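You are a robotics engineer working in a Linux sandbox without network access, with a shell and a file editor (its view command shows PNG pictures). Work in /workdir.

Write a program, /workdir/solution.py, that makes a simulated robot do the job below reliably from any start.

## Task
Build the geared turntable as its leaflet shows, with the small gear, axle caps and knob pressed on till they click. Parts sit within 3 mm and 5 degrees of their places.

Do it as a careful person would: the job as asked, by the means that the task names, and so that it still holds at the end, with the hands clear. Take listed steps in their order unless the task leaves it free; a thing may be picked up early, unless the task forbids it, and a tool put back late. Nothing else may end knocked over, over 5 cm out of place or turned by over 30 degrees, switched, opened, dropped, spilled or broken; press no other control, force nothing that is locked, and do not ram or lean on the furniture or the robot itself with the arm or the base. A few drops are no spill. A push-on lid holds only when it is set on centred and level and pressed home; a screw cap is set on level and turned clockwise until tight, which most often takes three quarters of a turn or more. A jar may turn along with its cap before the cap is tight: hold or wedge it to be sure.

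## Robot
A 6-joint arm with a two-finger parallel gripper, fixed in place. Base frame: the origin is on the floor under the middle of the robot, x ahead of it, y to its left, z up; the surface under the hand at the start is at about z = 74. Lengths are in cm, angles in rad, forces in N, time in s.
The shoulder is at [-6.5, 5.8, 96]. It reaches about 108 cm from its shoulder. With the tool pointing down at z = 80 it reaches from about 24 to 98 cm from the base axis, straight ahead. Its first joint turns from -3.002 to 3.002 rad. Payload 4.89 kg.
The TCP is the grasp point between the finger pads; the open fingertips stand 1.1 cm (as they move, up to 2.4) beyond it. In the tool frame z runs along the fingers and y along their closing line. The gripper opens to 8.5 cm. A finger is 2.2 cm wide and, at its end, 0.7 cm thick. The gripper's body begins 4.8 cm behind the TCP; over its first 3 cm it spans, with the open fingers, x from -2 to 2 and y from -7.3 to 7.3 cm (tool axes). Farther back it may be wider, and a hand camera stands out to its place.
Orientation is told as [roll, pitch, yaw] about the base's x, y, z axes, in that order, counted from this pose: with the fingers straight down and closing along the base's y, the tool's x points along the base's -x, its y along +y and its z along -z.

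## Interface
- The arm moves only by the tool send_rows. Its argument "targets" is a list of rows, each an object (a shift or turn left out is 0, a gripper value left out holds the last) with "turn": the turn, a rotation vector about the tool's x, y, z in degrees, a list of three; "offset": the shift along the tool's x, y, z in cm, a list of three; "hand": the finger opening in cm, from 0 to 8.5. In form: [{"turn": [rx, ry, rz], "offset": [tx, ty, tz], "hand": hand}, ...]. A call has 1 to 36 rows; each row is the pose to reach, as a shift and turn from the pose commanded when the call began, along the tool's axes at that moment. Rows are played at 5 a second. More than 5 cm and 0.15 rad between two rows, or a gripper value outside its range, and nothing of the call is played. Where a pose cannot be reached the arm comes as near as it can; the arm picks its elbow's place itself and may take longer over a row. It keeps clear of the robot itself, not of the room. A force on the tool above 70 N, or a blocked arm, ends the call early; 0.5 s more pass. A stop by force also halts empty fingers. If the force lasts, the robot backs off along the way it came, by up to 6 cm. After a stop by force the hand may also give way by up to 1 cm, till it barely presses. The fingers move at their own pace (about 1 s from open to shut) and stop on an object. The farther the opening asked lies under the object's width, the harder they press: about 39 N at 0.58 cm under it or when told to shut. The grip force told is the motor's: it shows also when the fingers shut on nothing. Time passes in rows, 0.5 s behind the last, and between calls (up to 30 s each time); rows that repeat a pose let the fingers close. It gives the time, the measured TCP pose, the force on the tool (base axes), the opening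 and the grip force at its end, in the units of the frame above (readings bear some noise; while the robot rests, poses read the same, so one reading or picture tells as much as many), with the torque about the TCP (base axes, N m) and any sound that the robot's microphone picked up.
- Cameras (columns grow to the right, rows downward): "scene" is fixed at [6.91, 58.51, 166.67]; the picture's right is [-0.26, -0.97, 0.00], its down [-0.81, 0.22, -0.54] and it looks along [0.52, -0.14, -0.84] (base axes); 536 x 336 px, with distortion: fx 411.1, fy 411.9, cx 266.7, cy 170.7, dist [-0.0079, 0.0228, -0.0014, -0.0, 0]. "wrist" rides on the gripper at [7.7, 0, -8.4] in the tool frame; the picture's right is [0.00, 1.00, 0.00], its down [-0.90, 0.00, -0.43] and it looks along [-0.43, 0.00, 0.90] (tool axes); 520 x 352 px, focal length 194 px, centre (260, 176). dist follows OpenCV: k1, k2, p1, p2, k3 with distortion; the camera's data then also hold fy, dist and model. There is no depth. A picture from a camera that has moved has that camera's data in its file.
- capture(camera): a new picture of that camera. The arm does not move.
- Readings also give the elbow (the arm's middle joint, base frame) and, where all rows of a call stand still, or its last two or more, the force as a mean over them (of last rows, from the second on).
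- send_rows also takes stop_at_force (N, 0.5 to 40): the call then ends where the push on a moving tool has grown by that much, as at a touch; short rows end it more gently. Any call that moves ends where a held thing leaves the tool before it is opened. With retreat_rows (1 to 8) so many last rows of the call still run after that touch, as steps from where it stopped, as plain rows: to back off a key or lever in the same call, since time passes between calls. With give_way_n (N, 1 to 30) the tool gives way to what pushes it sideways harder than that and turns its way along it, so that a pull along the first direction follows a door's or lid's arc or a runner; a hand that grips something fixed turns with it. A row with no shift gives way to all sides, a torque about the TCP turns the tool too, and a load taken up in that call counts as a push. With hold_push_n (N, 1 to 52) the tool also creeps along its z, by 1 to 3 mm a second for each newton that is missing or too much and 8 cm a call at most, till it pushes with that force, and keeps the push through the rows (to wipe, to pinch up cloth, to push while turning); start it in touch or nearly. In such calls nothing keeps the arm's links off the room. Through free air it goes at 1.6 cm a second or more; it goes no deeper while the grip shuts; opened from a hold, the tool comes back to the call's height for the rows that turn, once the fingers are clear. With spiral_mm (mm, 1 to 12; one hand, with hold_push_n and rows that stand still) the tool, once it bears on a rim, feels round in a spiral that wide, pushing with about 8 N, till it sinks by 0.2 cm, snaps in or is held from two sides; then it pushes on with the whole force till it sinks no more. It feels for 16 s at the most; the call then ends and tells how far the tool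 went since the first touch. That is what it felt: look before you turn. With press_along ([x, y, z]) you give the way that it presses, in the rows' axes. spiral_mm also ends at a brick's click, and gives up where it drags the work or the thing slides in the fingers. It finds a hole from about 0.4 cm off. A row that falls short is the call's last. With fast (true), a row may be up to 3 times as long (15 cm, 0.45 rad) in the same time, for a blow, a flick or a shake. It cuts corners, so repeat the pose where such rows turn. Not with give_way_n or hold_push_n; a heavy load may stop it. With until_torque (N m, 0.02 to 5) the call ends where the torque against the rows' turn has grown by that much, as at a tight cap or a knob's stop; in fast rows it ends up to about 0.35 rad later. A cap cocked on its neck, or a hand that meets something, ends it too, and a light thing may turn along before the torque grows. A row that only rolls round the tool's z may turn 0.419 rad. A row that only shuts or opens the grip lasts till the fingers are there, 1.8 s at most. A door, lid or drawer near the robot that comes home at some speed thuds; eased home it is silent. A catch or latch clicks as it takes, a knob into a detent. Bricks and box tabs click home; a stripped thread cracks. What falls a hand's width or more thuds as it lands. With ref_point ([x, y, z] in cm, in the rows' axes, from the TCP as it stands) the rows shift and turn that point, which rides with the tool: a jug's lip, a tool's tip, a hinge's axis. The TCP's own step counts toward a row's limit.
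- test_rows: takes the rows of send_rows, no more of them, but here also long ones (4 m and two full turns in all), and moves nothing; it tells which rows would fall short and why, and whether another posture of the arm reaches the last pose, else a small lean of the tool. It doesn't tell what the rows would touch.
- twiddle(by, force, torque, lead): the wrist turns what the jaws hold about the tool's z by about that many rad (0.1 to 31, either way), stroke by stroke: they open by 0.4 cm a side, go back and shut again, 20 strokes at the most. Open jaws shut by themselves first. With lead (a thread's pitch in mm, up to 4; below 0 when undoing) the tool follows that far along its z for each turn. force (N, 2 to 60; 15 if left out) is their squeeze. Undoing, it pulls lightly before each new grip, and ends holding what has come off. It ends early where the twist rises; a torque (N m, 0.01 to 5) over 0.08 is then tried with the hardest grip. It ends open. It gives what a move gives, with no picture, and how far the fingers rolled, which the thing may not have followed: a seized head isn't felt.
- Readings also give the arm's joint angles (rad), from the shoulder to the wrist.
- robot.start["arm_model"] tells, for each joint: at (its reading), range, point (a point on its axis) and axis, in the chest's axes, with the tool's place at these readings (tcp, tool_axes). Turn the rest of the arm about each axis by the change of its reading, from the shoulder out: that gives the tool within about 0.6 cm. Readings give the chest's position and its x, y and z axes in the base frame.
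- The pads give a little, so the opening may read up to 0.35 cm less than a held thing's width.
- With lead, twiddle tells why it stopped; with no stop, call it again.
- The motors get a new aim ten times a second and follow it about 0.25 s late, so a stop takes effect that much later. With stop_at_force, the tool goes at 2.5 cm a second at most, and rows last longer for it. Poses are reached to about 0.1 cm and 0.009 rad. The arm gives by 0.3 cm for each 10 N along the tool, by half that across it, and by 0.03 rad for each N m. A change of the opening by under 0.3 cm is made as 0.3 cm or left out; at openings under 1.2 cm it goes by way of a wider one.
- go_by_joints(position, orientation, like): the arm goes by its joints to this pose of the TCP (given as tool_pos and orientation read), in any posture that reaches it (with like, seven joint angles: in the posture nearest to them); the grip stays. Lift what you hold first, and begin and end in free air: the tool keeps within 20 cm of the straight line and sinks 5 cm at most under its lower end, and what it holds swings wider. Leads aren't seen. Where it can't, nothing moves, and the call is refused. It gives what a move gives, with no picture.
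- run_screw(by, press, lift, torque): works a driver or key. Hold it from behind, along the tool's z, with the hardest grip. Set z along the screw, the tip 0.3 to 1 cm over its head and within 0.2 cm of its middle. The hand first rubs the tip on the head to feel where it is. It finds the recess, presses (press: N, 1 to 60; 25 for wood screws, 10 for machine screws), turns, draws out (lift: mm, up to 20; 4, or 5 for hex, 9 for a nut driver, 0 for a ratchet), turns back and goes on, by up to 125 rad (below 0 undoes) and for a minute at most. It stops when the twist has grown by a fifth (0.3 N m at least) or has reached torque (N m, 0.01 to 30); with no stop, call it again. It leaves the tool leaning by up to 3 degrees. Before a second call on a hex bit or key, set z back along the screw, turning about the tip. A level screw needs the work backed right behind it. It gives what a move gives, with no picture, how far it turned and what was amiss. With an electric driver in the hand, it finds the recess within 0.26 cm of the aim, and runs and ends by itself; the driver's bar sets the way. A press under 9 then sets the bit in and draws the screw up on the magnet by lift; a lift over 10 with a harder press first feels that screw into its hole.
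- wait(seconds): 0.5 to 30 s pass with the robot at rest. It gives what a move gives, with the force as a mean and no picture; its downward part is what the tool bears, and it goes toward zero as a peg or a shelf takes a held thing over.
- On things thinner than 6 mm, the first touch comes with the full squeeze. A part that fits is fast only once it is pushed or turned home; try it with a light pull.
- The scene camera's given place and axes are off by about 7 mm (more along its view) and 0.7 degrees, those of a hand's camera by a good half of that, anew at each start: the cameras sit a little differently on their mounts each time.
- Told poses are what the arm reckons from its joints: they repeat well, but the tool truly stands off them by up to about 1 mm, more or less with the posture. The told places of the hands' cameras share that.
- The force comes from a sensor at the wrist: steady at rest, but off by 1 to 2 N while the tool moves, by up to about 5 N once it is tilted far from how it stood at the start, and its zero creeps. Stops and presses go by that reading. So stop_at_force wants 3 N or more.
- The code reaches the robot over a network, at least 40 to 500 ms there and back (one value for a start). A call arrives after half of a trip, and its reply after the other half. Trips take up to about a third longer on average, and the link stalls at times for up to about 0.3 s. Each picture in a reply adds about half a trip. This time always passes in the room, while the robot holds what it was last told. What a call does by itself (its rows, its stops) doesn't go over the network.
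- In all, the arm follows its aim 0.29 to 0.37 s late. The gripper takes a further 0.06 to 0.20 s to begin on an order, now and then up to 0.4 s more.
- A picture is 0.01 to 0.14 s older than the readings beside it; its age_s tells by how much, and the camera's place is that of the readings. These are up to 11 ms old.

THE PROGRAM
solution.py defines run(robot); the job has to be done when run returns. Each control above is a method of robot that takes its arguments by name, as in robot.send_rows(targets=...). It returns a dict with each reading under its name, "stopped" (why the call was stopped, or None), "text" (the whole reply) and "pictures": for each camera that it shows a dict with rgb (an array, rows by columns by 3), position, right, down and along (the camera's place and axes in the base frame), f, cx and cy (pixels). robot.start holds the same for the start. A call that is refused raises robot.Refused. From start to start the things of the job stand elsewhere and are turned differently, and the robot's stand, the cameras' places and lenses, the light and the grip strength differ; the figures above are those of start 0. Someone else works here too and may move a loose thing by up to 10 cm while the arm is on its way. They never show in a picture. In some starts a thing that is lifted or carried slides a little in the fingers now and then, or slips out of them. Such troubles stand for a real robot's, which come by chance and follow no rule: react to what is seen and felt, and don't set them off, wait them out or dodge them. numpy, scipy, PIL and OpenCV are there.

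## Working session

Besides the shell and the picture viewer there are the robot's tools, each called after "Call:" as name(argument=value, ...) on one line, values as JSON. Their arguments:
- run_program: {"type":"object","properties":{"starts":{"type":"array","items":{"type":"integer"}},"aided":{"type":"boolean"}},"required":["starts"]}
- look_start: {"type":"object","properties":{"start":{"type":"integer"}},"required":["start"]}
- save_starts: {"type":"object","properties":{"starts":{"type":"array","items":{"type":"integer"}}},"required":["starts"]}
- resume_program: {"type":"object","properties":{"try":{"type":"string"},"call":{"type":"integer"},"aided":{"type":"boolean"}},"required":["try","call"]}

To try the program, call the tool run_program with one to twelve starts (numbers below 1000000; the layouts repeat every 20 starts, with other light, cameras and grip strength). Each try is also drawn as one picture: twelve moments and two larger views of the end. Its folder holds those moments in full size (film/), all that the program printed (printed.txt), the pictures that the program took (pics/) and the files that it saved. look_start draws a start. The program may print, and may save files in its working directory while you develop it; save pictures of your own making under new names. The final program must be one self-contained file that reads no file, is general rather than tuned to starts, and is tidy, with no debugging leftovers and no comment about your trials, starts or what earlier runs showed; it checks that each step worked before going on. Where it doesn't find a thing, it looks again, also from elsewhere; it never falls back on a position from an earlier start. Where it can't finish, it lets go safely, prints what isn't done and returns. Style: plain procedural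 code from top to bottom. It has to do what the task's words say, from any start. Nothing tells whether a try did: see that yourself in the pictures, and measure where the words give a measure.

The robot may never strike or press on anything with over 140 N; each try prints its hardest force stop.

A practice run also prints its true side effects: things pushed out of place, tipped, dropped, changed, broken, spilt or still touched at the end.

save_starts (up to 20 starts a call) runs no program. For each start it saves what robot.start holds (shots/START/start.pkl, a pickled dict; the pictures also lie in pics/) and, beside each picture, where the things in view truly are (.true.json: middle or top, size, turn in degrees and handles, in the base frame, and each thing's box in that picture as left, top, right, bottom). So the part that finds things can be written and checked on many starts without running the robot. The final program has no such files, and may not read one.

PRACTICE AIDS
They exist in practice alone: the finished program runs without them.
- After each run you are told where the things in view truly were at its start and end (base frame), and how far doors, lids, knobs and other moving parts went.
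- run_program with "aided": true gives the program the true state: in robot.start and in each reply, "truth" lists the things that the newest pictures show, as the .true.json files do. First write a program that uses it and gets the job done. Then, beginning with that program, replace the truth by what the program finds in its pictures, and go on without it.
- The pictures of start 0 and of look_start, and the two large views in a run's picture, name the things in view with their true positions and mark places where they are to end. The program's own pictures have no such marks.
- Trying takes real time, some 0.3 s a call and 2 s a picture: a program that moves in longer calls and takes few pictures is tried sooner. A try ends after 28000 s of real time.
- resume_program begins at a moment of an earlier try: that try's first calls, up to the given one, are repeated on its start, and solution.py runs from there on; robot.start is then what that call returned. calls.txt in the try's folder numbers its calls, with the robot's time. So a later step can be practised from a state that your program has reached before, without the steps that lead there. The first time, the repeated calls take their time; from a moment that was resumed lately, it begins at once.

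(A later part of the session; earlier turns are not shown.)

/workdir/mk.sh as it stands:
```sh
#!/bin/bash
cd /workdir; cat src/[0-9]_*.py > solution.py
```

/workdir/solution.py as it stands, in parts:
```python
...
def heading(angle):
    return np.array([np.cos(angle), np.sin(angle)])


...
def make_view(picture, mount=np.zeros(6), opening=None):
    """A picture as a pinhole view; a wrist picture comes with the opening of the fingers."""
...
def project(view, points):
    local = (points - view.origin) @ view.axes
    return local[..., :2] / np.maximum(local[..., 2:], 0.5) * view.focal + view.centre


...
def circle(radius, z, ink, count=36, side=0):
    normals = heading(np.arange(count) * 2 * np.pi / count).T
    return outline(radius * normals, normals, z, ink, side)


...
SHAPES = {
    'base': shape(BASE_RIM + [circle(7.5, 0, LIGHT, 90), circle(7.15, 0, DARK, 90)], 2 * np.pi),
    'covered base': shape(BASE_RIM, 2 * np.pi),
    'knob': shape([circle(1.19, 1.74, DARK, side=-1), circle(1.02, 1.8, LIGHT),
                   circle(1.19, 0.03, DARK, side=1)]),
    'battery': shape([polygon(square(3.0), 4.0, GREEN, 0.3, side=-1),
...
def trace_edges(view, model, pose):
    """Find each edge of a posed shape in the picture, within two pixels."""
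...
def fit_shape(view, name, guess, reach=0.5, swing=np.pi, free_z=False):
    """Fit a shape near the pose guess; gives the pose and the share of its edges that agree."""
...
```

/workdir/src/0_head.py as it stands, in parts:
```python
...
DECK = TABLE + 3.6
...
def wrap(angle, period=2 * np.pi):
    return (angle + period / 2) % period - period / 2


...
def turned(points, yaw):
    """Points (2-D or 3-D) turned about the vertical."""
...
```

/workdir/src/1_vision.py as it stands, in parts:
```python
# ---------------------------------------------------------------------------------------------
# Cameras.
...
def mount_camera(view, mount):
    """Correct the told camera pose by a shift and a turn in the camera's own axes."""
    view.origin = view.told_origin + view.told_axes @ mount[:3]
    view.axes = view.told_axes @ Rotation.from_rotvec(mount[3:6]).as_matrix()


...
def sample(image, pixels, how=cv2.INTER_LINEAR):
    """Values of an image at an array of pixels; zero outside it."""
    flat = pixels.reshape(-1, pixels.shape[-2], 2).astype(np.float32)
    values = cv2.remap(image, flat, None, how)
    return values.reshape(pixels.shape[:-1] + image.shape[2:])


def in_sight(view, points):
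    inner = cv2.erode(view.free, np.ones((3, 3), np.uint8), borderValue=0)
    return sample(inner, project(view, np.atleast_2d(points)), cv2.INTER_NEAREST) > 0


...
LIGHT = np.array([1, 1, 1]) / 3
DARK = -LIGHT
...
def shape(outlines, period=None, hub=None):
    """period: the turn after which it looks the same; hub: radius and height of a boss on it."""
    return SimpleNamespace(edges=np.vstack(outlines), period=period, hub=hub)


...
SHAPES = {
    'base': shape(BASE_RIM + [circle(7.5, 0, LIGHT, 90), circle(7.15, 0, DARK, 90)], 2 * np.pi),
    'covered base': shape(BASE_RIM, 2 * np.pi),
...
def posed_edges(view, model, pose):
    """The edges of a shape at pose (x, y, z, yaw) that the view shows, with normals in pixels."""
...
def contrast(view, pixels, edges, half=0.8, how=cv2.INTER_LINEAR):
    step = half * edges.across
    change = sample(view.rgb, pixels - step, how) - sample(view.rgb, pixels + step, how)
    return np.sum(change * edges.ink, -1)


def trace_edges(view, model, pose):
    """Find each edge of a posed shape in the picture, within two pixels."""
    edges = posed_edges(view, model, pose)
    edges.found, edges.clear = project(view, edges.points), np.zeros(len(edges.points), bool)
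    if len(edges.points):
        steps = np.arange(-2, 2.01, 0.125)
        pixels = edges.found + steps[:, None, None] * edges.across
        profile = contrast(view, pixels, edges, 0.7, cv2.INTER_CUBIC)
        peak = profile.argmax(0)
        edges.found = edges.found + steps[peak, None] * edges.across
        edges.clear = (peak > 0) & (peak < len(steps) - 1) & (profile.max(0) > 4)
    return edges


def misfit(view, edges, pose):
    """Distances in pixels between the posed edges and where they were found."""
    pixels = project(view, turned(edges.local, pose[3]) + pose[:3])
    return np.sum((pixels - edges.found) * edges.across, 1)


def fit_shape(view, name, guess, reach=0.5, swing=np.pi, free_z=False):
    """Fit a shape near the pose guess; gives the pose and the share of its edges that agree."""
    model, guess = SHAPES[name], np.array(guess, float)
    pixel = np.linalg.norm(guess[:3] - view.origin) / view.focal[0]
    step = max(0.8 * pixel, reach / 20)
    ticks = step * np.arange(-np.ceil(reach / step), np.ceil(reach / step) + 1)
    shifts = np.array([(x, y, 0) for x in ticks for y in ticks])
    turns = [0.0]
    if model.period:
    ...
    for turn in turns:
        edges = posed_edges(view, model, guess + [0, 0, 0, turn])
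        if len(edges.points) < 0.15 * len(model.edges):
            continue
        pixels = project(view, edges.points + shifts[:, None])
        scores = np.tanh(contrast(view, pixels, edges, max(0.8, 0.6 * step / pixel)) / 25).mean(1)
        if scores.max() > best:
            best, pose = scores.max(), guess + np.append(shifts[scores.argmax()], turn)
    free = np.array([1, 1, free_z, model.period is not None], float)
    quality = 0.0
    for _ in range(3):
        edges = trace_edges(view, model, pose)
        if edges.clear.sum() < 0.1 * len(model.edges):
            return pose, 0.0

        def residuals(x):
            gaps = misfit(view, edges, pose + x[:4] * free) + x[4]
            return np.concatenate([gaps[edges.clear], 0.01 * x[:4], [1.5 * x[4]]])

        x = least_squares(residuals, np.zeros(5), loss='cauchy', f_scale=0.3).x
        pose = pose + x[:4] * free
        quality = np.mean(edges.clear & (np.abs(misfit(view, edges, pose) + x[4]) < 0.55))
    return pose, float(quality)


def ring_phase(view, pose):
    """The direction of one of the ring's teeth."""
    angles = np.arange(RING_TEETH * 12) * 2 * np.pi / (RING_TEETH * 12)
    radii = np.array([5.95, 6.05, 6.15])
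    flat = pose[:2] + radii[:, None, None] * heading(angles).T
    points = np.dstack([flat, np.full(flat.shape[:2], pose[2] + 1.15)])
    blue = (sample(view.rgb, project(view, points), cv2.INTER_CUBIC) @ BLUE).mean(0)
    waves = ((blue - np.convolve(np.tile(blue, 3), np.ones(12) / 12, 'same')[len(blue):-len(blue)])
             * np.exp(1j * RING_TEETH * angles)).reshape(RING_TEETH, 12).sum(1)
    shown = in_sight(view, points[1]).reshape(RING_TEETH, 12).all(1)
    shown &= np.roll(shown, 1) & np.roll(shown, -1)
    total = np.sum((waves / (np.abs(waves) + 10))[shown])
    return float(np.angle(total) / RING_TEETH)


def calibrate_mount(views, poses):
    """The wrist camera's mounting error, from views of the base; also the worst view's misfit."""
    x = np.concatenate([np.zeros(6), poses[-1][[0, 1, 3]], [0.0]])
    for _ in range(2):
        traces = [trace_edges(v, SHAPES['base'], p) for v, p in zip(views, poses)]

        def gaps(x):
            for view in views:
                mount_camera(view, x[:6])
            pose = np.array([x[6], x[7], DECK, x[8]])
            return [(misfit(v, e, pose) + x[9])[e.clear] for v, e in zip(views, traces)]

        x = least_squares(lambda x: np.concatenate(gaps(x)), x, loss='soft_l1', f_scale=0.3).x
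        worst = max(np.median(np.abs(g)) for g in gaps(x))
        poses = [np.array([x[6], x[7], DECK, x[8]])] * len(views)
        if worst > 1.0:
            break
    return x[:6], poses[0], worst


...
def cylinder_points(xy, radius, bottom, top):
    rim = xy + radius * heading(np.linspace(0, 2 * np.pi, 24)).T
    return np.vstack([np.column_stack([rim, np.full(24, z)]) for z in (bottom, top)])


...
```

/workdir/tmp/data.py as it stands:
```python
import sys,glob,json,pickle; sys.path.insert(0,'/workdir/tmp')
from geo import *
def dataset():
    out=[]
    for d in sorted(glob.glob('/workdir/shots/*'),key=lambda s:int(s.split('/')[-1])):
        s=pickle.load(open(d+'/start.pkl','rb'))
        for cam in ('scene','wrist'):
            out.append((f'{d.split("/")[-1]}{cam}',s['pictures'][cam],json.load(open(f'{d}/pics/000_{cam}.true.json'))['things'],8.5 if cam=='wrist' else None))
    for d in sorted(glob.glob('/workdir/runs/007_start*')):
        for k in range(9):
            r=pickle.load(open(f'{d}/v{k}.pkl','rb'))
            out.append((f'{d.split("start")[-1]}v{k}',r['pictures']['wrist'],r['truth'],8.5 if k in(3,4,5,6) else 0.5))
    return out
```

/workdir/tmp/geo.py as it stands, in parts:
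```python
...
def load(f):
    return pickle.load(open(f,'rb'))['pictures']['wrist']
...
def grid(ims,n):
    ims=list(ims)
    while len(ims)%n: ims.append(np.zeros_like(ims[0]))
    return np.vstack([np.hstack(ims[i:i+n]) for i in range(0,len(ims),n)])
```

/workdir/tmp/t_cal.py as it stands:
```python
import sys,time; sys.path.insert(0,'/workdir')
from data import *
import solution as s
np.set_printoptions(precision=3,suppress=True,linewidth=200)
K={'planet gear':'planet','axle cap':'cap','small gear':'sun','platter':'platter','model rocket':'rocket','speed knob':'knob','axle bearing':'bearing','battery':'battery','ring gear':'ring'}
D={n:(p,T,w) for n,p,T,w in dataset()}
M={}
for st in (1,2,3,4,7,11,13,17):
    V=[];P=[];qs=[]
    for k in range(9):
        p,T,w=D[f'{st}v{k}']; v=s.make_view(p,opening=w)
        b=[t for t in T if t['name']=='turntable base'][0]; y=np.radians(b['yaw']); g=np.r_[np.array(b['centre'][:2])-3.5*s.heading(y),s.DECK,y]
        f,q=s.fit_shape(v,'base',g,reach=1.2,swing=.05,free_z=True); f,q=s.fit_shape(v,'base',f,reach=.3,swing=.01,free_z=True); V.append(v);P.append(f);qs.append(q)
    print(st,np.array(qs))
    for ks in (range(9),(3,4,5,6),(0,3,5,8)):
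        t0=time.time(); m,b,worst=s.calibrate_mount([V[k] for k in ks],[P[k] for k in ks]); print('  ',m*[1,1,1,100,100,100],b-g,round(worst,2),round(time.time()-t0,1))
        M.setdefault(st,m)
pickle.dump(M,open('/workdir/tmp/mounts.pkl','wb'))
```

```bash
cd /workdir/tmp; cat > vis.py <<'E'
import sys; sys.path.insert(0,'/workdir')
from geo import *
import solution as s
def show(v,name,pose,half=None,k=4,gain=1.0):
    e=s.trace_edges(v,s.SHAPES[name],pose); px=s.project(v,e.points)
    if len(px)==0: return np.zeros((100,100,3),np.uint8)
    c=(px.min(0)+px.max(0))/2; half=half or (px.max(0)-px.min(0)).max()/2+6
    size=int(2*half*k); M=np.array([[1/k,0,c[0]-half],[0,1/k,c[1]-half]])
    im=cv2.warpAffine(np.clip(v.rgb*gain,0,255).astype(np.uint8)[:,:,::-1],M,(size,size),flags=cv2.INTER_CUBIC|cv2.WARP_INVERSE_MAP).copy()
    for p,f,ok in zip(px,e.found,e.clear):
        a=((p-c+half)*k).round().astype(int); b=((f-c+half)*k).round().astype(int)
        good=ok and np.linalg.norm(p-f)<.55
        cv2.circle(im,tuple(map(int,a)),1,(0,255,0) if good else (0,0,255),-1)
        if ok and not good: cv2.line(im,tuple(map(int,a)),tuple(map(int,b)),(0,255,255),1)
    return im
E
cat > t2.py <<'E'
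from vis import *
from data import dataset
D={n:(p,T,w) for n,p,T,w in dataset()}
p,T,w=D['1v4']; v=s.make_view(p,opening=w)
print({k:x for k,x in p.items() if k!='rgb'})
b=[t for t in T if t['name']=='turntable base'][0]; y=np.radians(b['yaw']); g=np.r_[np.array(b['centre'][:2])-3.5*s.heading(y),s.DECK,y]
f,q=s.fit_shape(v,'base',g,reach=1.2,swing=.05,free_z=True); print(f-g,q)
cv2.imwrite('a.png',show(v,'base',f,k=3,gain=1.4))
E
python t2.py && echo ok
```

```text
{'position': array([56.71, 26.77, 92.39]), 'right': array([5.859e-01, 8.104e-01, 8.000e-04]), 'down': array([ 0.7314, -0.5293,  0.4299]), 'along': array([ 0.3489, -0.2514, -0.9028]), 'f': 194.1, 'cx': 260.0, 'cy': 176.0, 'age_s': 0.07}
[-0.16354237 -0.58588814  0.19051165 -0.00744511] 0.5836298932384342
ok
```

View /workdir/tmp/a.png

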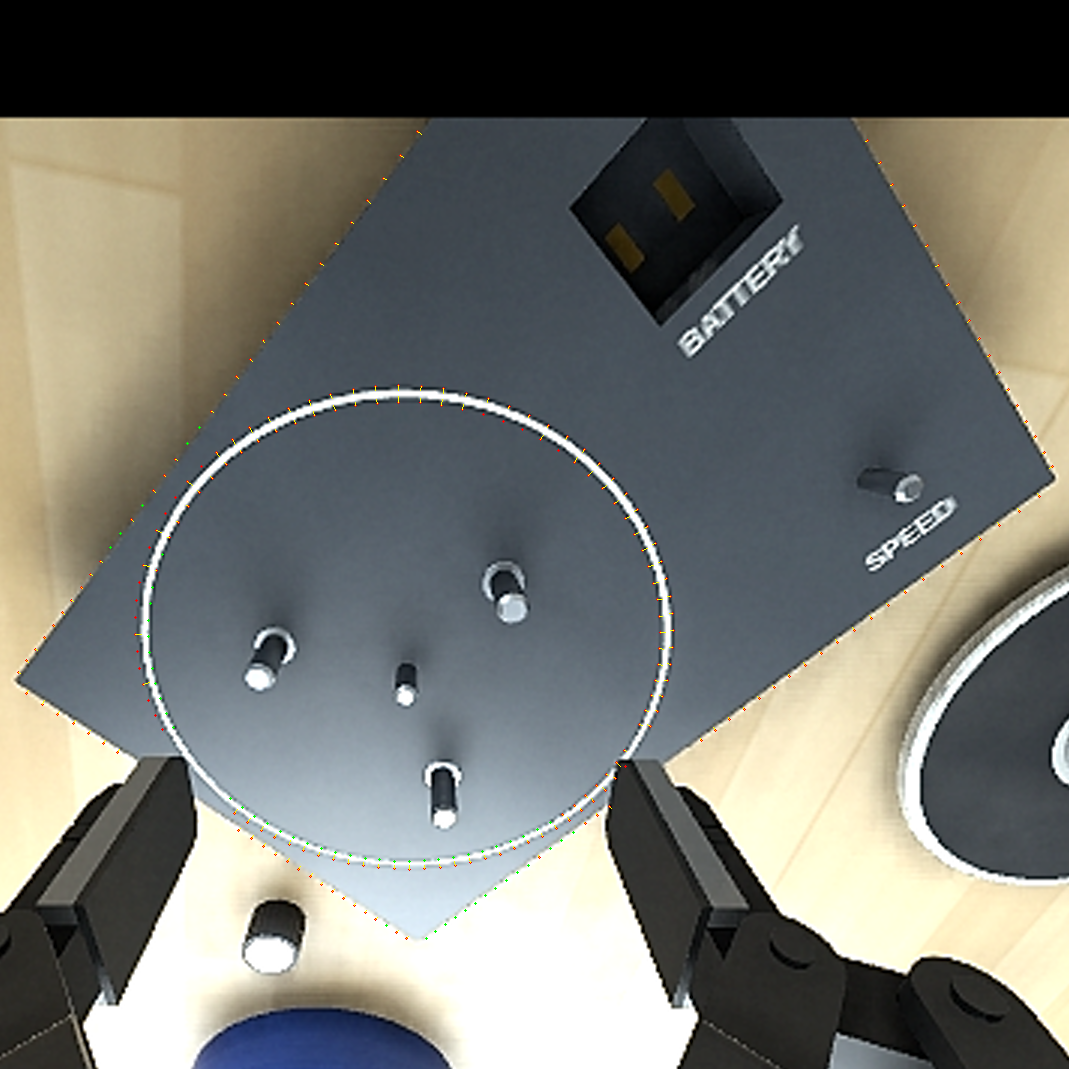

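```bash
cd /workdir/tmp; cat > t3.py <<'E'
from vis import *
from data import dataset
from scipy.optimize import least_squares
np.set_printoptions(precision=3,suppress=True,linewidth=200)
D={n:(p,T,w) for n,p,T,w in dataset()}
s.SHAPES['base']=s.shape(s.BASE_RIM+[s.circle(7.45,0,s.LIGHT,90),s.circle(7.2,0,s.DARK,90)],2*np.pi)
def grp(L):
    r=np.hypot(L[:,0],L[:,1]); g=np.where(abs(r-7.45)<1e-3,0,np.where(abs(r-7.2)<1e-3,1,np.where(L[:,0]<-7.99,2,np.where(L[:,0]>14.99,3,np.where(L[:,1]<0,4,5)))))
    g=np.where(L[:,2]<-1,6,g)
    n=np.where((g<2)[:,None],L[:,:2]/r[:,None],np.where((L[:,0]<-7.99)[:,None],[-1,0],np.where((L[:,0]>14.99)[:,None],[1,0],np.where((L[:,1]<0)[:,None],[0,-1],[0,1]))))
    return g,np.c_[n,np.zeros(len(n))]
for st in (1,2,3,4,7,11,17):
    V=[];P=[]
    for k in range(9):
        p,T,w=D[f'{st}v{k}']; v=s.make_view(p,opening=w)
        b=[t for t in T if t['name']=='turntable base'][0]; y=np.radians(b['yaw']); g=np.r_[np.array(b['centre'][:2])-3.5*s.heading(y),s.DECK,y]
        f,q=s.fit_shape(v,'base',g,reach=1.5,swing=.05,free_z=True); f,q=s.fit_shape(v,'base',f,reach=.3,swing=.01,free_z=True); V.append(v);P.append(f)
    x=np.r_[np.zeros(6),g[[0,1,3]],np.zeros(8)]
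    for it in range(4):
        tr=[s.trace_edges(v,s.SHAPES['base'],p) for v,p in zip(V,P)]; G=[grp(e.local) for e in tr]
        def gaps(x):
            out=[]
            for v,e,(gg,n) in zip(V,tr,G):
                s.mount_camera(v,x[:6]); L=e.local+n*x[9:16][gg][:,None]
                px=s.project(v,s.turned(L,x[8])+[x[6],x[7],s.DECK])
                out.append((np.sum((px-e.found)*e.across,1)+x[16]*(gg<2))[e.clear])
            return out
        x=least_squares(lambda x:np.r_[np.concatenate(gaps(x)),100*(x[9]+x[10])],x,loss='soft_l1',f_scale=.3).x
        res=gaps(x); P=[np.array([x[6],x[7],s.DECK,x[8]])]*9
    print(st,x[:6]*[1,1,1,100,100,100],x[6:9]-g[[0,1,3]],x[9:],np.array([np.median(abs(r)) for r in res]).round(2))
E
python t3.py
```

```text
1 [ 0.329 -0.182  0.027  0.053  0.667 -0.951] [-0.002 -0.09   0.004] [-0.034  0.031 -0.023 -0.014 -0.023 -0.009  0.    -0.001] [0.19 0.13 0.1  0.14 0.14 0.15 0.14 0.09 0.14]
2 [ 0.572  0.195 -0.002 -0.499  0.071 -0.726] [-0.02  -0.121 -0.008] [ -0.018   0.039   0.04    0.025  -0.004   0.001 -68.516   0.015] [0.22 0.18 0.18 0.11 0.16 0.14 0.16 0.12 0.13]
3 [-0.246  0.237 -0.714  0.729  0.239 -0.596] [ 0.177  0.052 -0.006] [-0.02   0.018 -0.031 -0.032  0.011 -0.031 -0.242 -0.032] [0.24 0.2  0.19 0.15 0.18 0.11 0.15 0.16 0.15]
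4 [-0.137  0.217  0.093  0.618  0.659 -0.732] [ 0.111 -0.013  0.009] [ 0.02  -0.029 -0.007 -0.051 -0.048 -0.051 -0.041 -0.006] [0.38 0.26 0.3  0.23 0.27 0.22 0.26 0.31 0.31]
7 [ 0.272 -0.278 -0.397 -0.631 -0.177 -0.583] [-0.108 -0.094  0.007] [-0.011  0.011  0.015 -0.012 -0.031 -0.025 -0.016 -0.001] [0.29 0.2  0.19 0.14 0.2  0.13 0.19 0.19 0.19]
11 [ 0.246  0.183 -0.619 -0.627  0.181 -1.313] [0.131 0.045 0.005] [-0.01   0.009 -0.027 -0.028  0.038 -0.026 -0.139  0.002] [0.25 0.19 0.2  0.22 0.19 0.13 0.2  0.2  0.24]
17 [-0.21   0.126  0.495 -0.047 -0.026 -0.262] [-0.088  0.049 -0.006] [ 0.005 -0.006 -0.047 -0.039 -0.043  0.036 55.699 -0.   ] [0.35 0.32 0.32 0.28 0.32 0.2  0.21 0.32 0.33]
```

```bash
cd /workdir; python - <<'E'
s=open('src/1_vision.py').read()
s=s.replace("circle(7.5, 0, LIGHT, 90), circle(7.15, 0, DARK, 90)","circle(7.43, 0, LIGHT, 90), circle(7.22, 0, DARK, 90)")
old=s[s.index("def trace_edges"):s.index("def fit_shape")]
new='''def trace_edges(view, model, pose):
    """Find each edge of a posed shape in the picture, within two pixels."""
    edges = posed_edges(view, model, pose)
    edges.found, edges.clear = project(view, edges.points), np.zeros(len(edges.points), bool)
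    edges.glare = np.zeros(len(edges.points))
    if len(edges.points):
        steps = np.arange(-2, 2.01, 0.125)
        pixels = edges.found + steps[:, None, None] * edges.across
        profile = contrast(view, pixels, edges, 0.7, cv2.INTER_CUBIC)
        peak = profile.argmax(0)
        edges.found = edges.found + steps[peak, None] * edges.across
        edges.clear = (peak > 0) & (peak < len(steps) - 1) & (profile.max(0) > 4)
        inner, outer = (sample(view.rgb, edges.found + way * edges.across) for way in (-1, 1))
        edges.glare = np.tanh((inner - outer) @ LIGHT / 20)
    return edges


def misfit(view, edges, pose, bloom):
    """Pixels between the posed edges and where they were found; light spreads by bloom pixels."""
    pixels = project(view, turned(edges.local, pose[3]) + pose[:3])
    return np.sum((pixels - edges.found) * edges.across, 1) + bloom * edges.glare


'''
s=s.replace(old,new)
s=s.replace("gaps = misfit(view, edges, pose + x[:4] * free) + x[4]","gaps = misfit(view, edges, pose + x[:4] * free, x[4])")
s=s.replace("np.abs(misfit(view, edges, pose) + x[4])","np.abs(misfit(view, edges, pose, x[4]))")
s=s.replace("(misfit(v, e, pose) + x[9])[e.clear]","misfit(v, e, pose, x[9])[e.clear]")
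open('src/1_vision.py','w').write(s)
E
./mk.sh; cd tmp; sed -i 's/for ks in (range(9),(3,4,5,6),(0,3,5,8))/for ks in (range(9),(0,3,4,5,6),(0,1,3,5,8))/; s/reach=1.2/reach=1.8/' t_cal.py; python t_cal.py; sed -n 28,33p ../runs/007_start1/solution.py
```

```text
1 [0.907 0.975 0.994 0.976 0.895 0.933 0.968 0.994 0.997]
   [ 0.326 -0.179  0.007  0.05   0.675 -0.939] [-0.006 -0.087  0.     0.004] 0.25 0.1
   [ 0.928 -0.457  0.03  -0.638 -1.081 -0.676] [-0.003 -0.111  0.     0.007] 0.51 0.1
   [ 1.271 -0.775 -0.044 -1.732 -2.845  2.246] [ 0.034 -0.096  0.    -0.036] 0.76 0.1
2 [0.943 0.913 0.931 0.931 0.902 0.921 0.877 0.991 0.981]
   [ 0.567  0.191  0.024 -0.498  0.071 -0.655] [-0.02  -0.119  0.    -0.009] 0.23 0.1
   [ 1.139  0.542  0.095  0.209 -0.613 -1.947] [-0.008 -0.117  0.     0.007] 0.58 0.1
   [ 1.55   1.14   0.248  1.588 -3.977  5.722] [-0.109 -0.135  0.    -0.072] 0.72 0.1
3 [0.919 0.901 0.959 0.435 0.385 0.377 0.332 0.991 0.964]
   [-0.248  0.24  -0.732  0.736  0.251 -0.624] [ 0.172  0.054  0.    -0.006] 0.25 0.1
   [-0.799  0.35  -0.92   0.923  3.148 -5.669] [0.106 0.138 0.    0.047] 2.43 0.1
   [ -1.046   0.583  -1.052   1.614   5.673 -12.359] [0.097 0.138 0.    0.118] 1.36 0.1
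4 [0.925 0.931 0.937 0.941 0.896 0.955 0.884 0.955 0.958]
   [-0.141  0.208  0.08   0.604  0.659 -0.663] [ 0.111 -0.012  0.     0.008] 0.25 0.1
   [-0.145  0.211  0.072  0.609  0.696 -0.686] [ 0.114 -0.011  0.     0.009] 0.3 0.0
   [-0.139  0.244  0.101  0.728  0.578 -0.424] [ 0.103 -0.018  0.     0.006] 0.23 0.1
7 [0.952 0.917 0.948 0.41  0.375 0.919 0.488 0.991 1.   ]
   [ 0.264 -0.277 -0.4   -0.62  -0.164 -0.537] [-0.108 -0.09   0.     0.006] 0.21 0.1
   [ 0.265 -0.268 -0.405 -0.578 -0.17  -0.483] [-0.113 -0.093  0.     0.006] 0.22 0.1
   [ 0.282 -0.291 -0.401 -0.653 -0.061 -1.106] [-0.104 -0.089  0.     0.012] 0.19 0.1
11 [0.88  0.889 0.934 0.366 0.379 0.427 0.395 0.997 0.922]
   [ 0.239  0.189 -0.616 -0.591  0.202 -1.304] [0.125 0.05  0.    0.004] 0.26 0.1
   [ 0.479  0.581 -0.686  0.556 -0.151 -1.94 ] [-0.015  0.047  0.     0.008] 1.05 0.1
   [ 0.805  0.402 -0.575  0.18   0.1   -6.52 ] [0.064 0.082 0.    0.051] 0.74 0.1
13 [0.97  0.919 0.964 0.415 0.513 0.979 0.428 0.914 0.966]
   [  2.364   4.389   2.089  13.086  -3.76  -25.447] [ 3.42  -0.587  0.     0.23 ] 32.27 0.1
   [  5.438   6.979   3.345  35.77  -11.422 -41.197] [ 1.019 -1.25   0.     0.124] 26.21 0.2
   [  6.957   1.477   2.25    3.645 -15.608 -53.736] [ 5.096 -1.556  0.     0.181] 25.32 0.2
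17 [0.895 0.884 0.937 0.447 0.863 0.936 0.977 0.952 0.936]
   [-0.212  0.13   0.496 -0.012 -0.009 -0.278] [-0.084  0.055  0.    -0.005] 0.3 0.1
   [-0.291  0.18   0.623  0.068  0.139 -0.374] [-0.104  0.032  0.    -0.004] 0.42 0.1
   [-0.365  0.166  0.586  0.126  0.068  1.05 ] [-0.087  0.049  0.    -0.018] 0.3 0.1
    y=np.radians(b['yaw']); C=np.array(b['centre'][:2])-3.5*np.array([np.cos(y),np.sin(y)])
    az=np.arctan2(C[1],C[0]-6)-0.2
    go([*S['p'][:2],104]); go([*C,104],ori(0,0,az)); k=0
    for dy,back,z in ((0,0,104),(-1.2,2,100),(-2.4,3,100),(-2.4,4,85),(-0.8,0,84),(0.8,7,85),(2.4,2,84),(2.4,3,100),(1.2,2,100)):
        Q=ori(0,0,az+dy); r=go(np.r_[C,z]-Q[:,0]*back,Q,hand=0.5 if z>90 else 8.5); snap(f'v{k}'); k+=1
    print(r['tool_pos'])
```

```bash
cd /workdir; python - <<'E'
s=open('src/1_vision.py').read()
s=s.replace('''def fit_shape(view, name, guess,''','''def solve(residuals, spreads):
    """Robust least squares for small corrections, each expected to lie within its spread."""
    x, spreads = np.zeros(len(spreads)), np.array(spreads, float)
    for scale in (10.0, 1.5, 0.7, 0.4, 0.3, 0.3):
        gaps = residuals(x * spreads)
        slopes = np.stack([residuals((x + d) * spreads) - gaps for d in 1e-4 * np.eye(len(x))], 1) / 1e-4
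        weighted = slopes.T / (1 + (gaps / scale) ** 2)
        x -= np.linalg.solve(weighted @ slopes + 0.3 * np.eye(len(x)), weighted @ gaps + 0.3 * x)
    return x * spreads


def fit_shape(view, name, guess,''')
old=s[s.index("    free = np.array([1, 1, free_z"):s.index("def ring_phase")]
new='''    spreads = [1.0, 1.0, 1.0 * free_z, 0.5 * (model.period is not None), 0.3]
    for _ in range(3):
        edges = trace_edges(view, model, pose)
        if edges.clear.sum() < 0.1 * len(model.edges):
            return pose, 0.0
        x = solve(lambda x: misfit(view, edges, pose + x[:4], x[4])[edges.clear], spreads)
        pose = pose + x[:4]
    return pose, float(np.mean(edges.clear & (np.abs(misfit(view, edges, pose, x[4])) < 0.55)))


'''
s=s.replace(old,new)
old=s[s.index("def calibrate_mount"):s.index("# ------",s.index("def calibrate_mount"))]
new='''def calibrate_mount(sightings):
    """The wrist camera's mounting error and the base's pose, from (view, edges, pose) of the base.

    Also gives the misfit in pixels of the view that agrees least.
    """
    start = np.array([*sightings[-1][2][:2], DECK, sightings[-1][2][3]])

    def gaps(x):
        for view, edges, _ in sightings:
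            mount_camera(view, x[:6])
            yield misfit(view, edges, start + x[6:10], x[10])[edges.clear]

    x = solve(lambda x: np.concatenate(list(gaps(x))), [0.2] * 3 + [0.004] * 3 + [5, 5, 0, 1, 0.3])
    return x[:6], start + x[6:10], max(np.median(np.abs(g)) for g in gaps(x))


'''
s=s.replace(old,new)
open('src/1_vision.py','w').write(s)
h=open('src/0_head.py').read().replace("from scipy.optimize import least_squares\n","")
open('src/0_head.py','w').write(h)
E
./mk.sh; cd tmp; cat > t_cal.py <<'E'
import sys,time; sys.path.insert(0,'/workdir')
from data import *
import solution as s
np.set_printoptions(precision=3,suppress=True,linewidth=200)
D={n:(p,T,w) for n,p,T,w in dataset()}
M={}
for st in (1,2,3,4,7,11,13,17):
    for ks in ((0,1,2,7,8,3,4,5,6),(0,8,3,4,5),(0,1,4,5)):
        m=np.zeros(6); S=[]; qs=[]
        for k in ks:
            p,T,w=D[f'{st}v{k}']; v=s.make_view(p,m,w)
            b=[t for t in T if t['name']=='turntable base'][0]; y=np.radians(b['yaw']); g=np.r_[np.array(b['centre'][:2])-3.5*s.heading(y),s.DECK,y]
            f,q=s.fit_shape(v,'base',g,reach=1.8,swing=.05,free_z=True); qs.append(q)
            S.append((v,s.trace_edges(v,s.SHAPES['base'],f),f))
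            m2,b,worst=s.calibrate_mount(S)
            if worst>.6: S=S[-1:]
            else: m=m2
        print(st,len(S),m*[1,1,1,100,100,100],b-g,round(worst,2),np.array(qs).round(2))
        M.setdefault(st,m)
pickle.dump(M,open('/workdir/tmp/mounts.pkl','wb'))
E
python t_cal.py
```

```text
1 9 [ 0.328 -0.176  0.006  0.06   0.65  -0.874] [-0.007 -0.088  0.     0.003] 0.22 [0.92 0.97 0.99 0.99 1.   0.98 0.97 0.96 0.96]
1 5 [ 0.325 -0.154  0.009  0.137  0.599 -0.736] [-0.008 -0.098  0.     0.002] 0.21 [0.92 1.   0.98 0.98 0.95]
1 4 [ 0.332 -0.17   0.003  0.08   0.561 -0.678] [-0.012 -0.096  0.     0.002] 0.21 [0.92 0.97 0.98 0.95]
2 9 [ 0.567  0.192  0.024 -0.491  0.067 -0.642] [-0.021 -0.123  0.    -0.009] 0.24 [0.95 0.91 0.93 0.99 0.98 0.96 0.94 0.93 0.97]
2 5 [ 0.55   0.183  0.025 -0.54   0.095 -0.481] [-0.023 -0.116  0.    -0.011] 0.23 [0.95 0.98 0.91 0.94 0.96]
2 4 [ 0.549  0.198  0.024 -0.46   0.147 -0.496] [-0.019 -0.106  0.    -0.011] 0.21 [0.95 0.91 0.94 0.94]
3 9 [-0.246  0.24  -0.732  0.74   0.23  -0.562] [ 0.172  0.052  0.    -0.006] 0.26 [0.92 0.91 0.95 0.99 0.95 0.97 0.91 0.99 0.99]
3 5 [-0.257  0.249 -0.73   0.761  0.253 -0.448] [ 0.172  0.054  0.    -0.008] 0.25 [0.92 0.95 0.98 0.9  0.99]
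3 4 [-0.264  0.238 -0.722  0.741  0.222 -0.408] [ 0.176  0.042  0.    -0.008] 0.24 [0.92 0.91 0.87 0.99]
4 9 [-0.139  0.212  0.082  0.622  0.644 -0.623] [ 0.11  -0.015  0.     0.008] 0.24 [0.94 0.93 0.94 0.96 0.95 0.93 0.92 0.96 0.95]
4 5 [-0.131  0.217  0.087  0.641  0.583 -0.582] [ 0.112 -0.02   0.     0.007] 0.24 [0.94 0.96 0.93 0.9  0.94]
4 4 [-0.147  0.198  0.086  0.588  0.574 -0.413] [ 0.105 -0.035  0.     0.005] 0.24 [0.94 0.93 0.9  0.95]
7 9 [ 0.265 -0.274 -0.398 -0.603 -0.171 -0.518] [-0.106 -0.092  0.     0.006] 0.19 [0.96 0.92 0.94 0.99 1.   0.94 0.92 0.97 0.98]
7 5 [ 0.25  -0.272 -0.4   -0.585 -0.122 -0.387] [-0.115 -0.093  0.     0.005] 0.21 [0.96 1.   0.9  0.94 0.97]
7 4 [ 0.254 -0.257 -0.391 -0.539 -0.11  -0.585] [-0.106 -0.085  0.     0.006] 0.18 [0.96 0.92 0.89 0.96]
11 9 [ 0.237  0.188 -0.616 -0.588  0.194 -1.239] [0.124 0.05  0.    0.004] 0.25 [0.88 0.89 0.93 0.99 0.93 0.97 0.86 0.94 0.98]
11 5 [ 0.224  0.207 -0.615 -0.509  0.138 -0.979] [0.123 0.037 0.    0.001] 0.24 [0.88 0.92 0.98 0.82 0.94]
11 4 [ 0.241  0.19  -0.61  -0.595  0.117 -0.931] [0.119 0.048 0.    0.001] 0.26 [0.88 0.89 0.83 0.94]
13 2 [ 2.467  1.639  1.155 -0.893  1.644  0.226] [-1.202 -0.66   0.     0.013] 0.45 [0.97 0.92 0.95 0.92 0.97 0.98 0.9  0.   0.  ]
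13 1 [-4.17  -0.632 -0.073  1.67  -3.598 -0.511] [ 3.005 -0.662  0.     0.033] 61.67 [0.97 0.96 0.   0.07 0.  ]
13 2 [ 0.361 -0.144  0.298  0.405  0.034 -0.05 ] [-0.104 -0.192  0.    -0.003] 0.17 [0.97 0.92 0.88 0.98]
17 9 [-0.213  0.131  0.494  0.    -0.004 -0.282] [-0.085  0.053  0.    -0.005] 0.31 [0.89 0.89 0.93 0.95 0.93 0.96 0.87 0.93 0.98]
17 5 [-0.208  0.13   0.505 -0.01  -0.018 -0.38 ] [-0.09   0.051  0.    -0.004] 0.26 [0.89 0.94 0.95 0.87 0.94]
17 4 [-0.207  0.126  0.507  0.007 -0.053 -0.275] [-0.094  0.057  0.    -0.005] 0.27 [0.89 0.89 0.86 0.94]
```

```bash
cd /workdir/tmp; cat > t_fit.py <<'E'
from vis import *
from data import *
import time
np.set_printoptions(precision=2,suppress=True,linewidth=200)
K={'planet gear':'planet','axle cap':'cap','small gear':'sun','platter':'platter','model rocket':'rocket','speed knob':'knob','axle bearing':'bearing','battery':'battery','ring gear':'ring'}
M=pickle.load(open('mounts.pkl','rb'))
res={}; ims={}
for n,p,T,w in dataset():
    if 'v' not in n or n.startswith('13'): continue
    st=int(n.split('v')[0]); v=s.make_view(p,M[st],w)
    for t in T:
        k=K.get(t['name'])
        if not k: continue
        c=np.array(t['centre']); g=np.r_[c[:2]+[.3,-.3],74,0]
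        if np.linalg.norm(c[:2]-v.origin[:2])>.9*(v.origin[2]-74) or not s.in_sight(v,s.cylinder_points(c[:2],t['size'][0]/2,74,t['foot_top_z'][1])).all(): continue
        t0=time.time(); f,q=s.fit_shape(v,k,g,reach=1.2); dt=time.time()-t0
        per=s.SHAPES[k].period
        dy=np.degrees(s.wrap(f[3]-np.radians(t['yaw']+10*(k=='planet')),per)) if per else 0
        if k=='ring': dy=np.degrees(s.wrap(s.ring_phase(v,f)-np.radians(t['yaw']),2*np.pi/48))
        q2=s.fit_shape(v,{'knob':'bearing','bearing':'knob'}[k],g,reach=1.2)[1] if k in('knob','bearing') else 0
        d=np.linalg.norm(c-v.origin)
        res.setdefault(k,[]).append((np.linalg.norm(f[:2]-c[:2]),abs(dy),q,q2,d,dt))
        ims.setdefault(k,[]).append((d,cv2.resize(show(v,k,f,k=8 if k not in('ring','platter') else 2),(250,250),interpolation=cv2.INTER_AREA)))
for k,r in res.items():
    r=np.array(r); print(k,len(r),'err',np.percentile(r[:,0],[50,90,100]),'yaw',np.percentile(r[:,1],[50,90]),'q',np.percentile(r[:,2],[0,10,50]),'other',np.percentile(r[:,3],[50,100]),'dist',np.percentile(r[:,4],[0,50]).round(),'t %.2f'%r[:,5].mean())
cv2.imwrite('a.png',grid([sorted(v,key=lambda x:x[0])[0][1] for k,v in ims.items()],5))
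E
python t_fit.py
```

```text
planet 33 err [0.16 0.22 0.25] yaw [0.28 0.7 ] q [0.54 0.65 0.78] other [0. 0.] dist [24. 43.] t 0.02
bearing 37 err [0.15 0.23 0.27] yaw [0. 0.] q [0.5  0.56 0.74] other [0.2  0.42] dist [22. 42.] t 0.01
ring 4 err [0.25 0.27 0.27] yaw [0.7  1.02] q [0.62 0.62 0.69] other [0. 0.] dist [42. 44.] t 0.01
cap 42 err [0.14 0.25 0.32] yaw [0. 0.] q [0.5  0.62 0.83] other [0. 0.] dist [21. 40.] t 0.00
knob 26 err [0.15 0.2  0.26] yaw [0. 0.] q [0.43 0.58 0.82] other [0.33 0.53] dist [24. 40.] t 0.01
platter 8 err [0.16 0.22 0.24] yaw [0. 0.] q [0.98 0.98 1.  ] other [0. 0.] dist [40. 42.] t 0.01
battery 11 err [0.19 0.32 0.32] yaw [0.39 1.61] q [0.47 0.5  0.59] other [0. 0.] dist [38. 41.] t 0.02
rocket 11 err [0.15 0.26 0.28] yaw [0. 0.] q [0.69 0.71 0.83] other [0. 0.] dist [35. 42.] t 0.01
sun 16 err [0.13 0.26 0.27] yaw [0.45 1.07] q [0.3  0.58 0.77] other [0. 0.] dist [23. 39.] t 0.02
```

View /workdir/tmp/a.png

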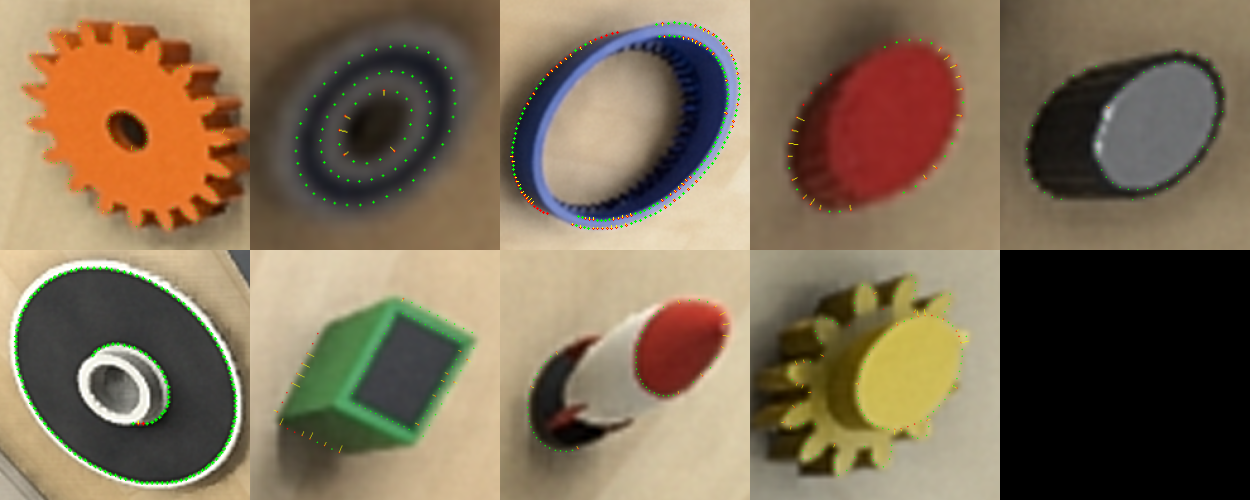

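```bash
cd /workdir; python - <<'E'
import pickle,numpy as np
for n in (0,1,7,13,17):
    s=pickle.load(open(f'shots/{n}/start.pkl','rb'))
    m=s['arm_model']
    if n==0: print(m)
    print(s['tool_pos'],s['orientation'],s['chest position'],s['joint angles'])
E
```

```text
{'at': [1.13813, -0.09285, 0.0, 2.01254, 1.91899, 1.57132, 1.13673], 'range': [[-2.96706, 2.96706], [-1.65806, 1.95477], [0.0, 0.0], [0.03491, 2.86234], [-1.15192, 4.76475], [-2.96706, 2.96706], [-3.05433, 3.05433]], 'point': [[6.0, 0.0, 0.0], [-6.53, 5.79, 0.0], [-6.53, 5.79, 0.0], [3.71, -3.29, 42.32], [19.16, 30.16, 28.92], [7.63, 35.48, 28.92], [11.83, 44.55, 18.91]], 'axis': [[0.0, 0.0, 1.0], [-0.9078, 0.4193, 0.0], [0.0, 0.0, 0.0], [-0.9078, 0.4193, 0.0], [0.9078, -0.4193, 0.0], [-0.4193, -0.9078, 0.0007], [0.0002, -0.0009, -1.0]], 'slides': [False, False, False, False, False, False, False], 'tcp': [11.83, 44.54, 4.7], 'tool_axes': [[-1.0, -0.0014, -0.0002], [-0.0014, 1.0, -0.0009], [0.0002, -0.0009, -1.0]]}
[11.83, 44.55, 100.69] [-0.001, 0.0, 0.002] [0.01, -0.0, 96.0] [1.138, -0.093, 0.0, 2.012, 1.918, 1.571, 1.136]
[36.77, 43.43, 109.2] [0.0, 0.0, 0.0] [-0.01, -0.01, 96.02] [0.7, 0.061, 0.0, 1.637, 1.698, 1.571, 0.7]
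[30.8, 42.72, 100.38] [-0.002, 0.0, 0.002] [-0.0, 0.0, 96.0] [0.771, 0.023, 0.0, 1.911, 1.932, 1.573, 0.77]
[39.59, -28.6, 109.63] [0.0, 0.0, 0.0] [0.0, -0.01, 96.0] [-1.014, -0.164, 0.0, 1.84, 1.676, 1.571, -1.014]
[47.38, -26.72, 103.39] [0.0, 0.0, 0.0] [-0.0, 0.0, 96.01] [-0.85, -0.005, 0.0, 1.859, 1.854, 1.571, -0.848]
```

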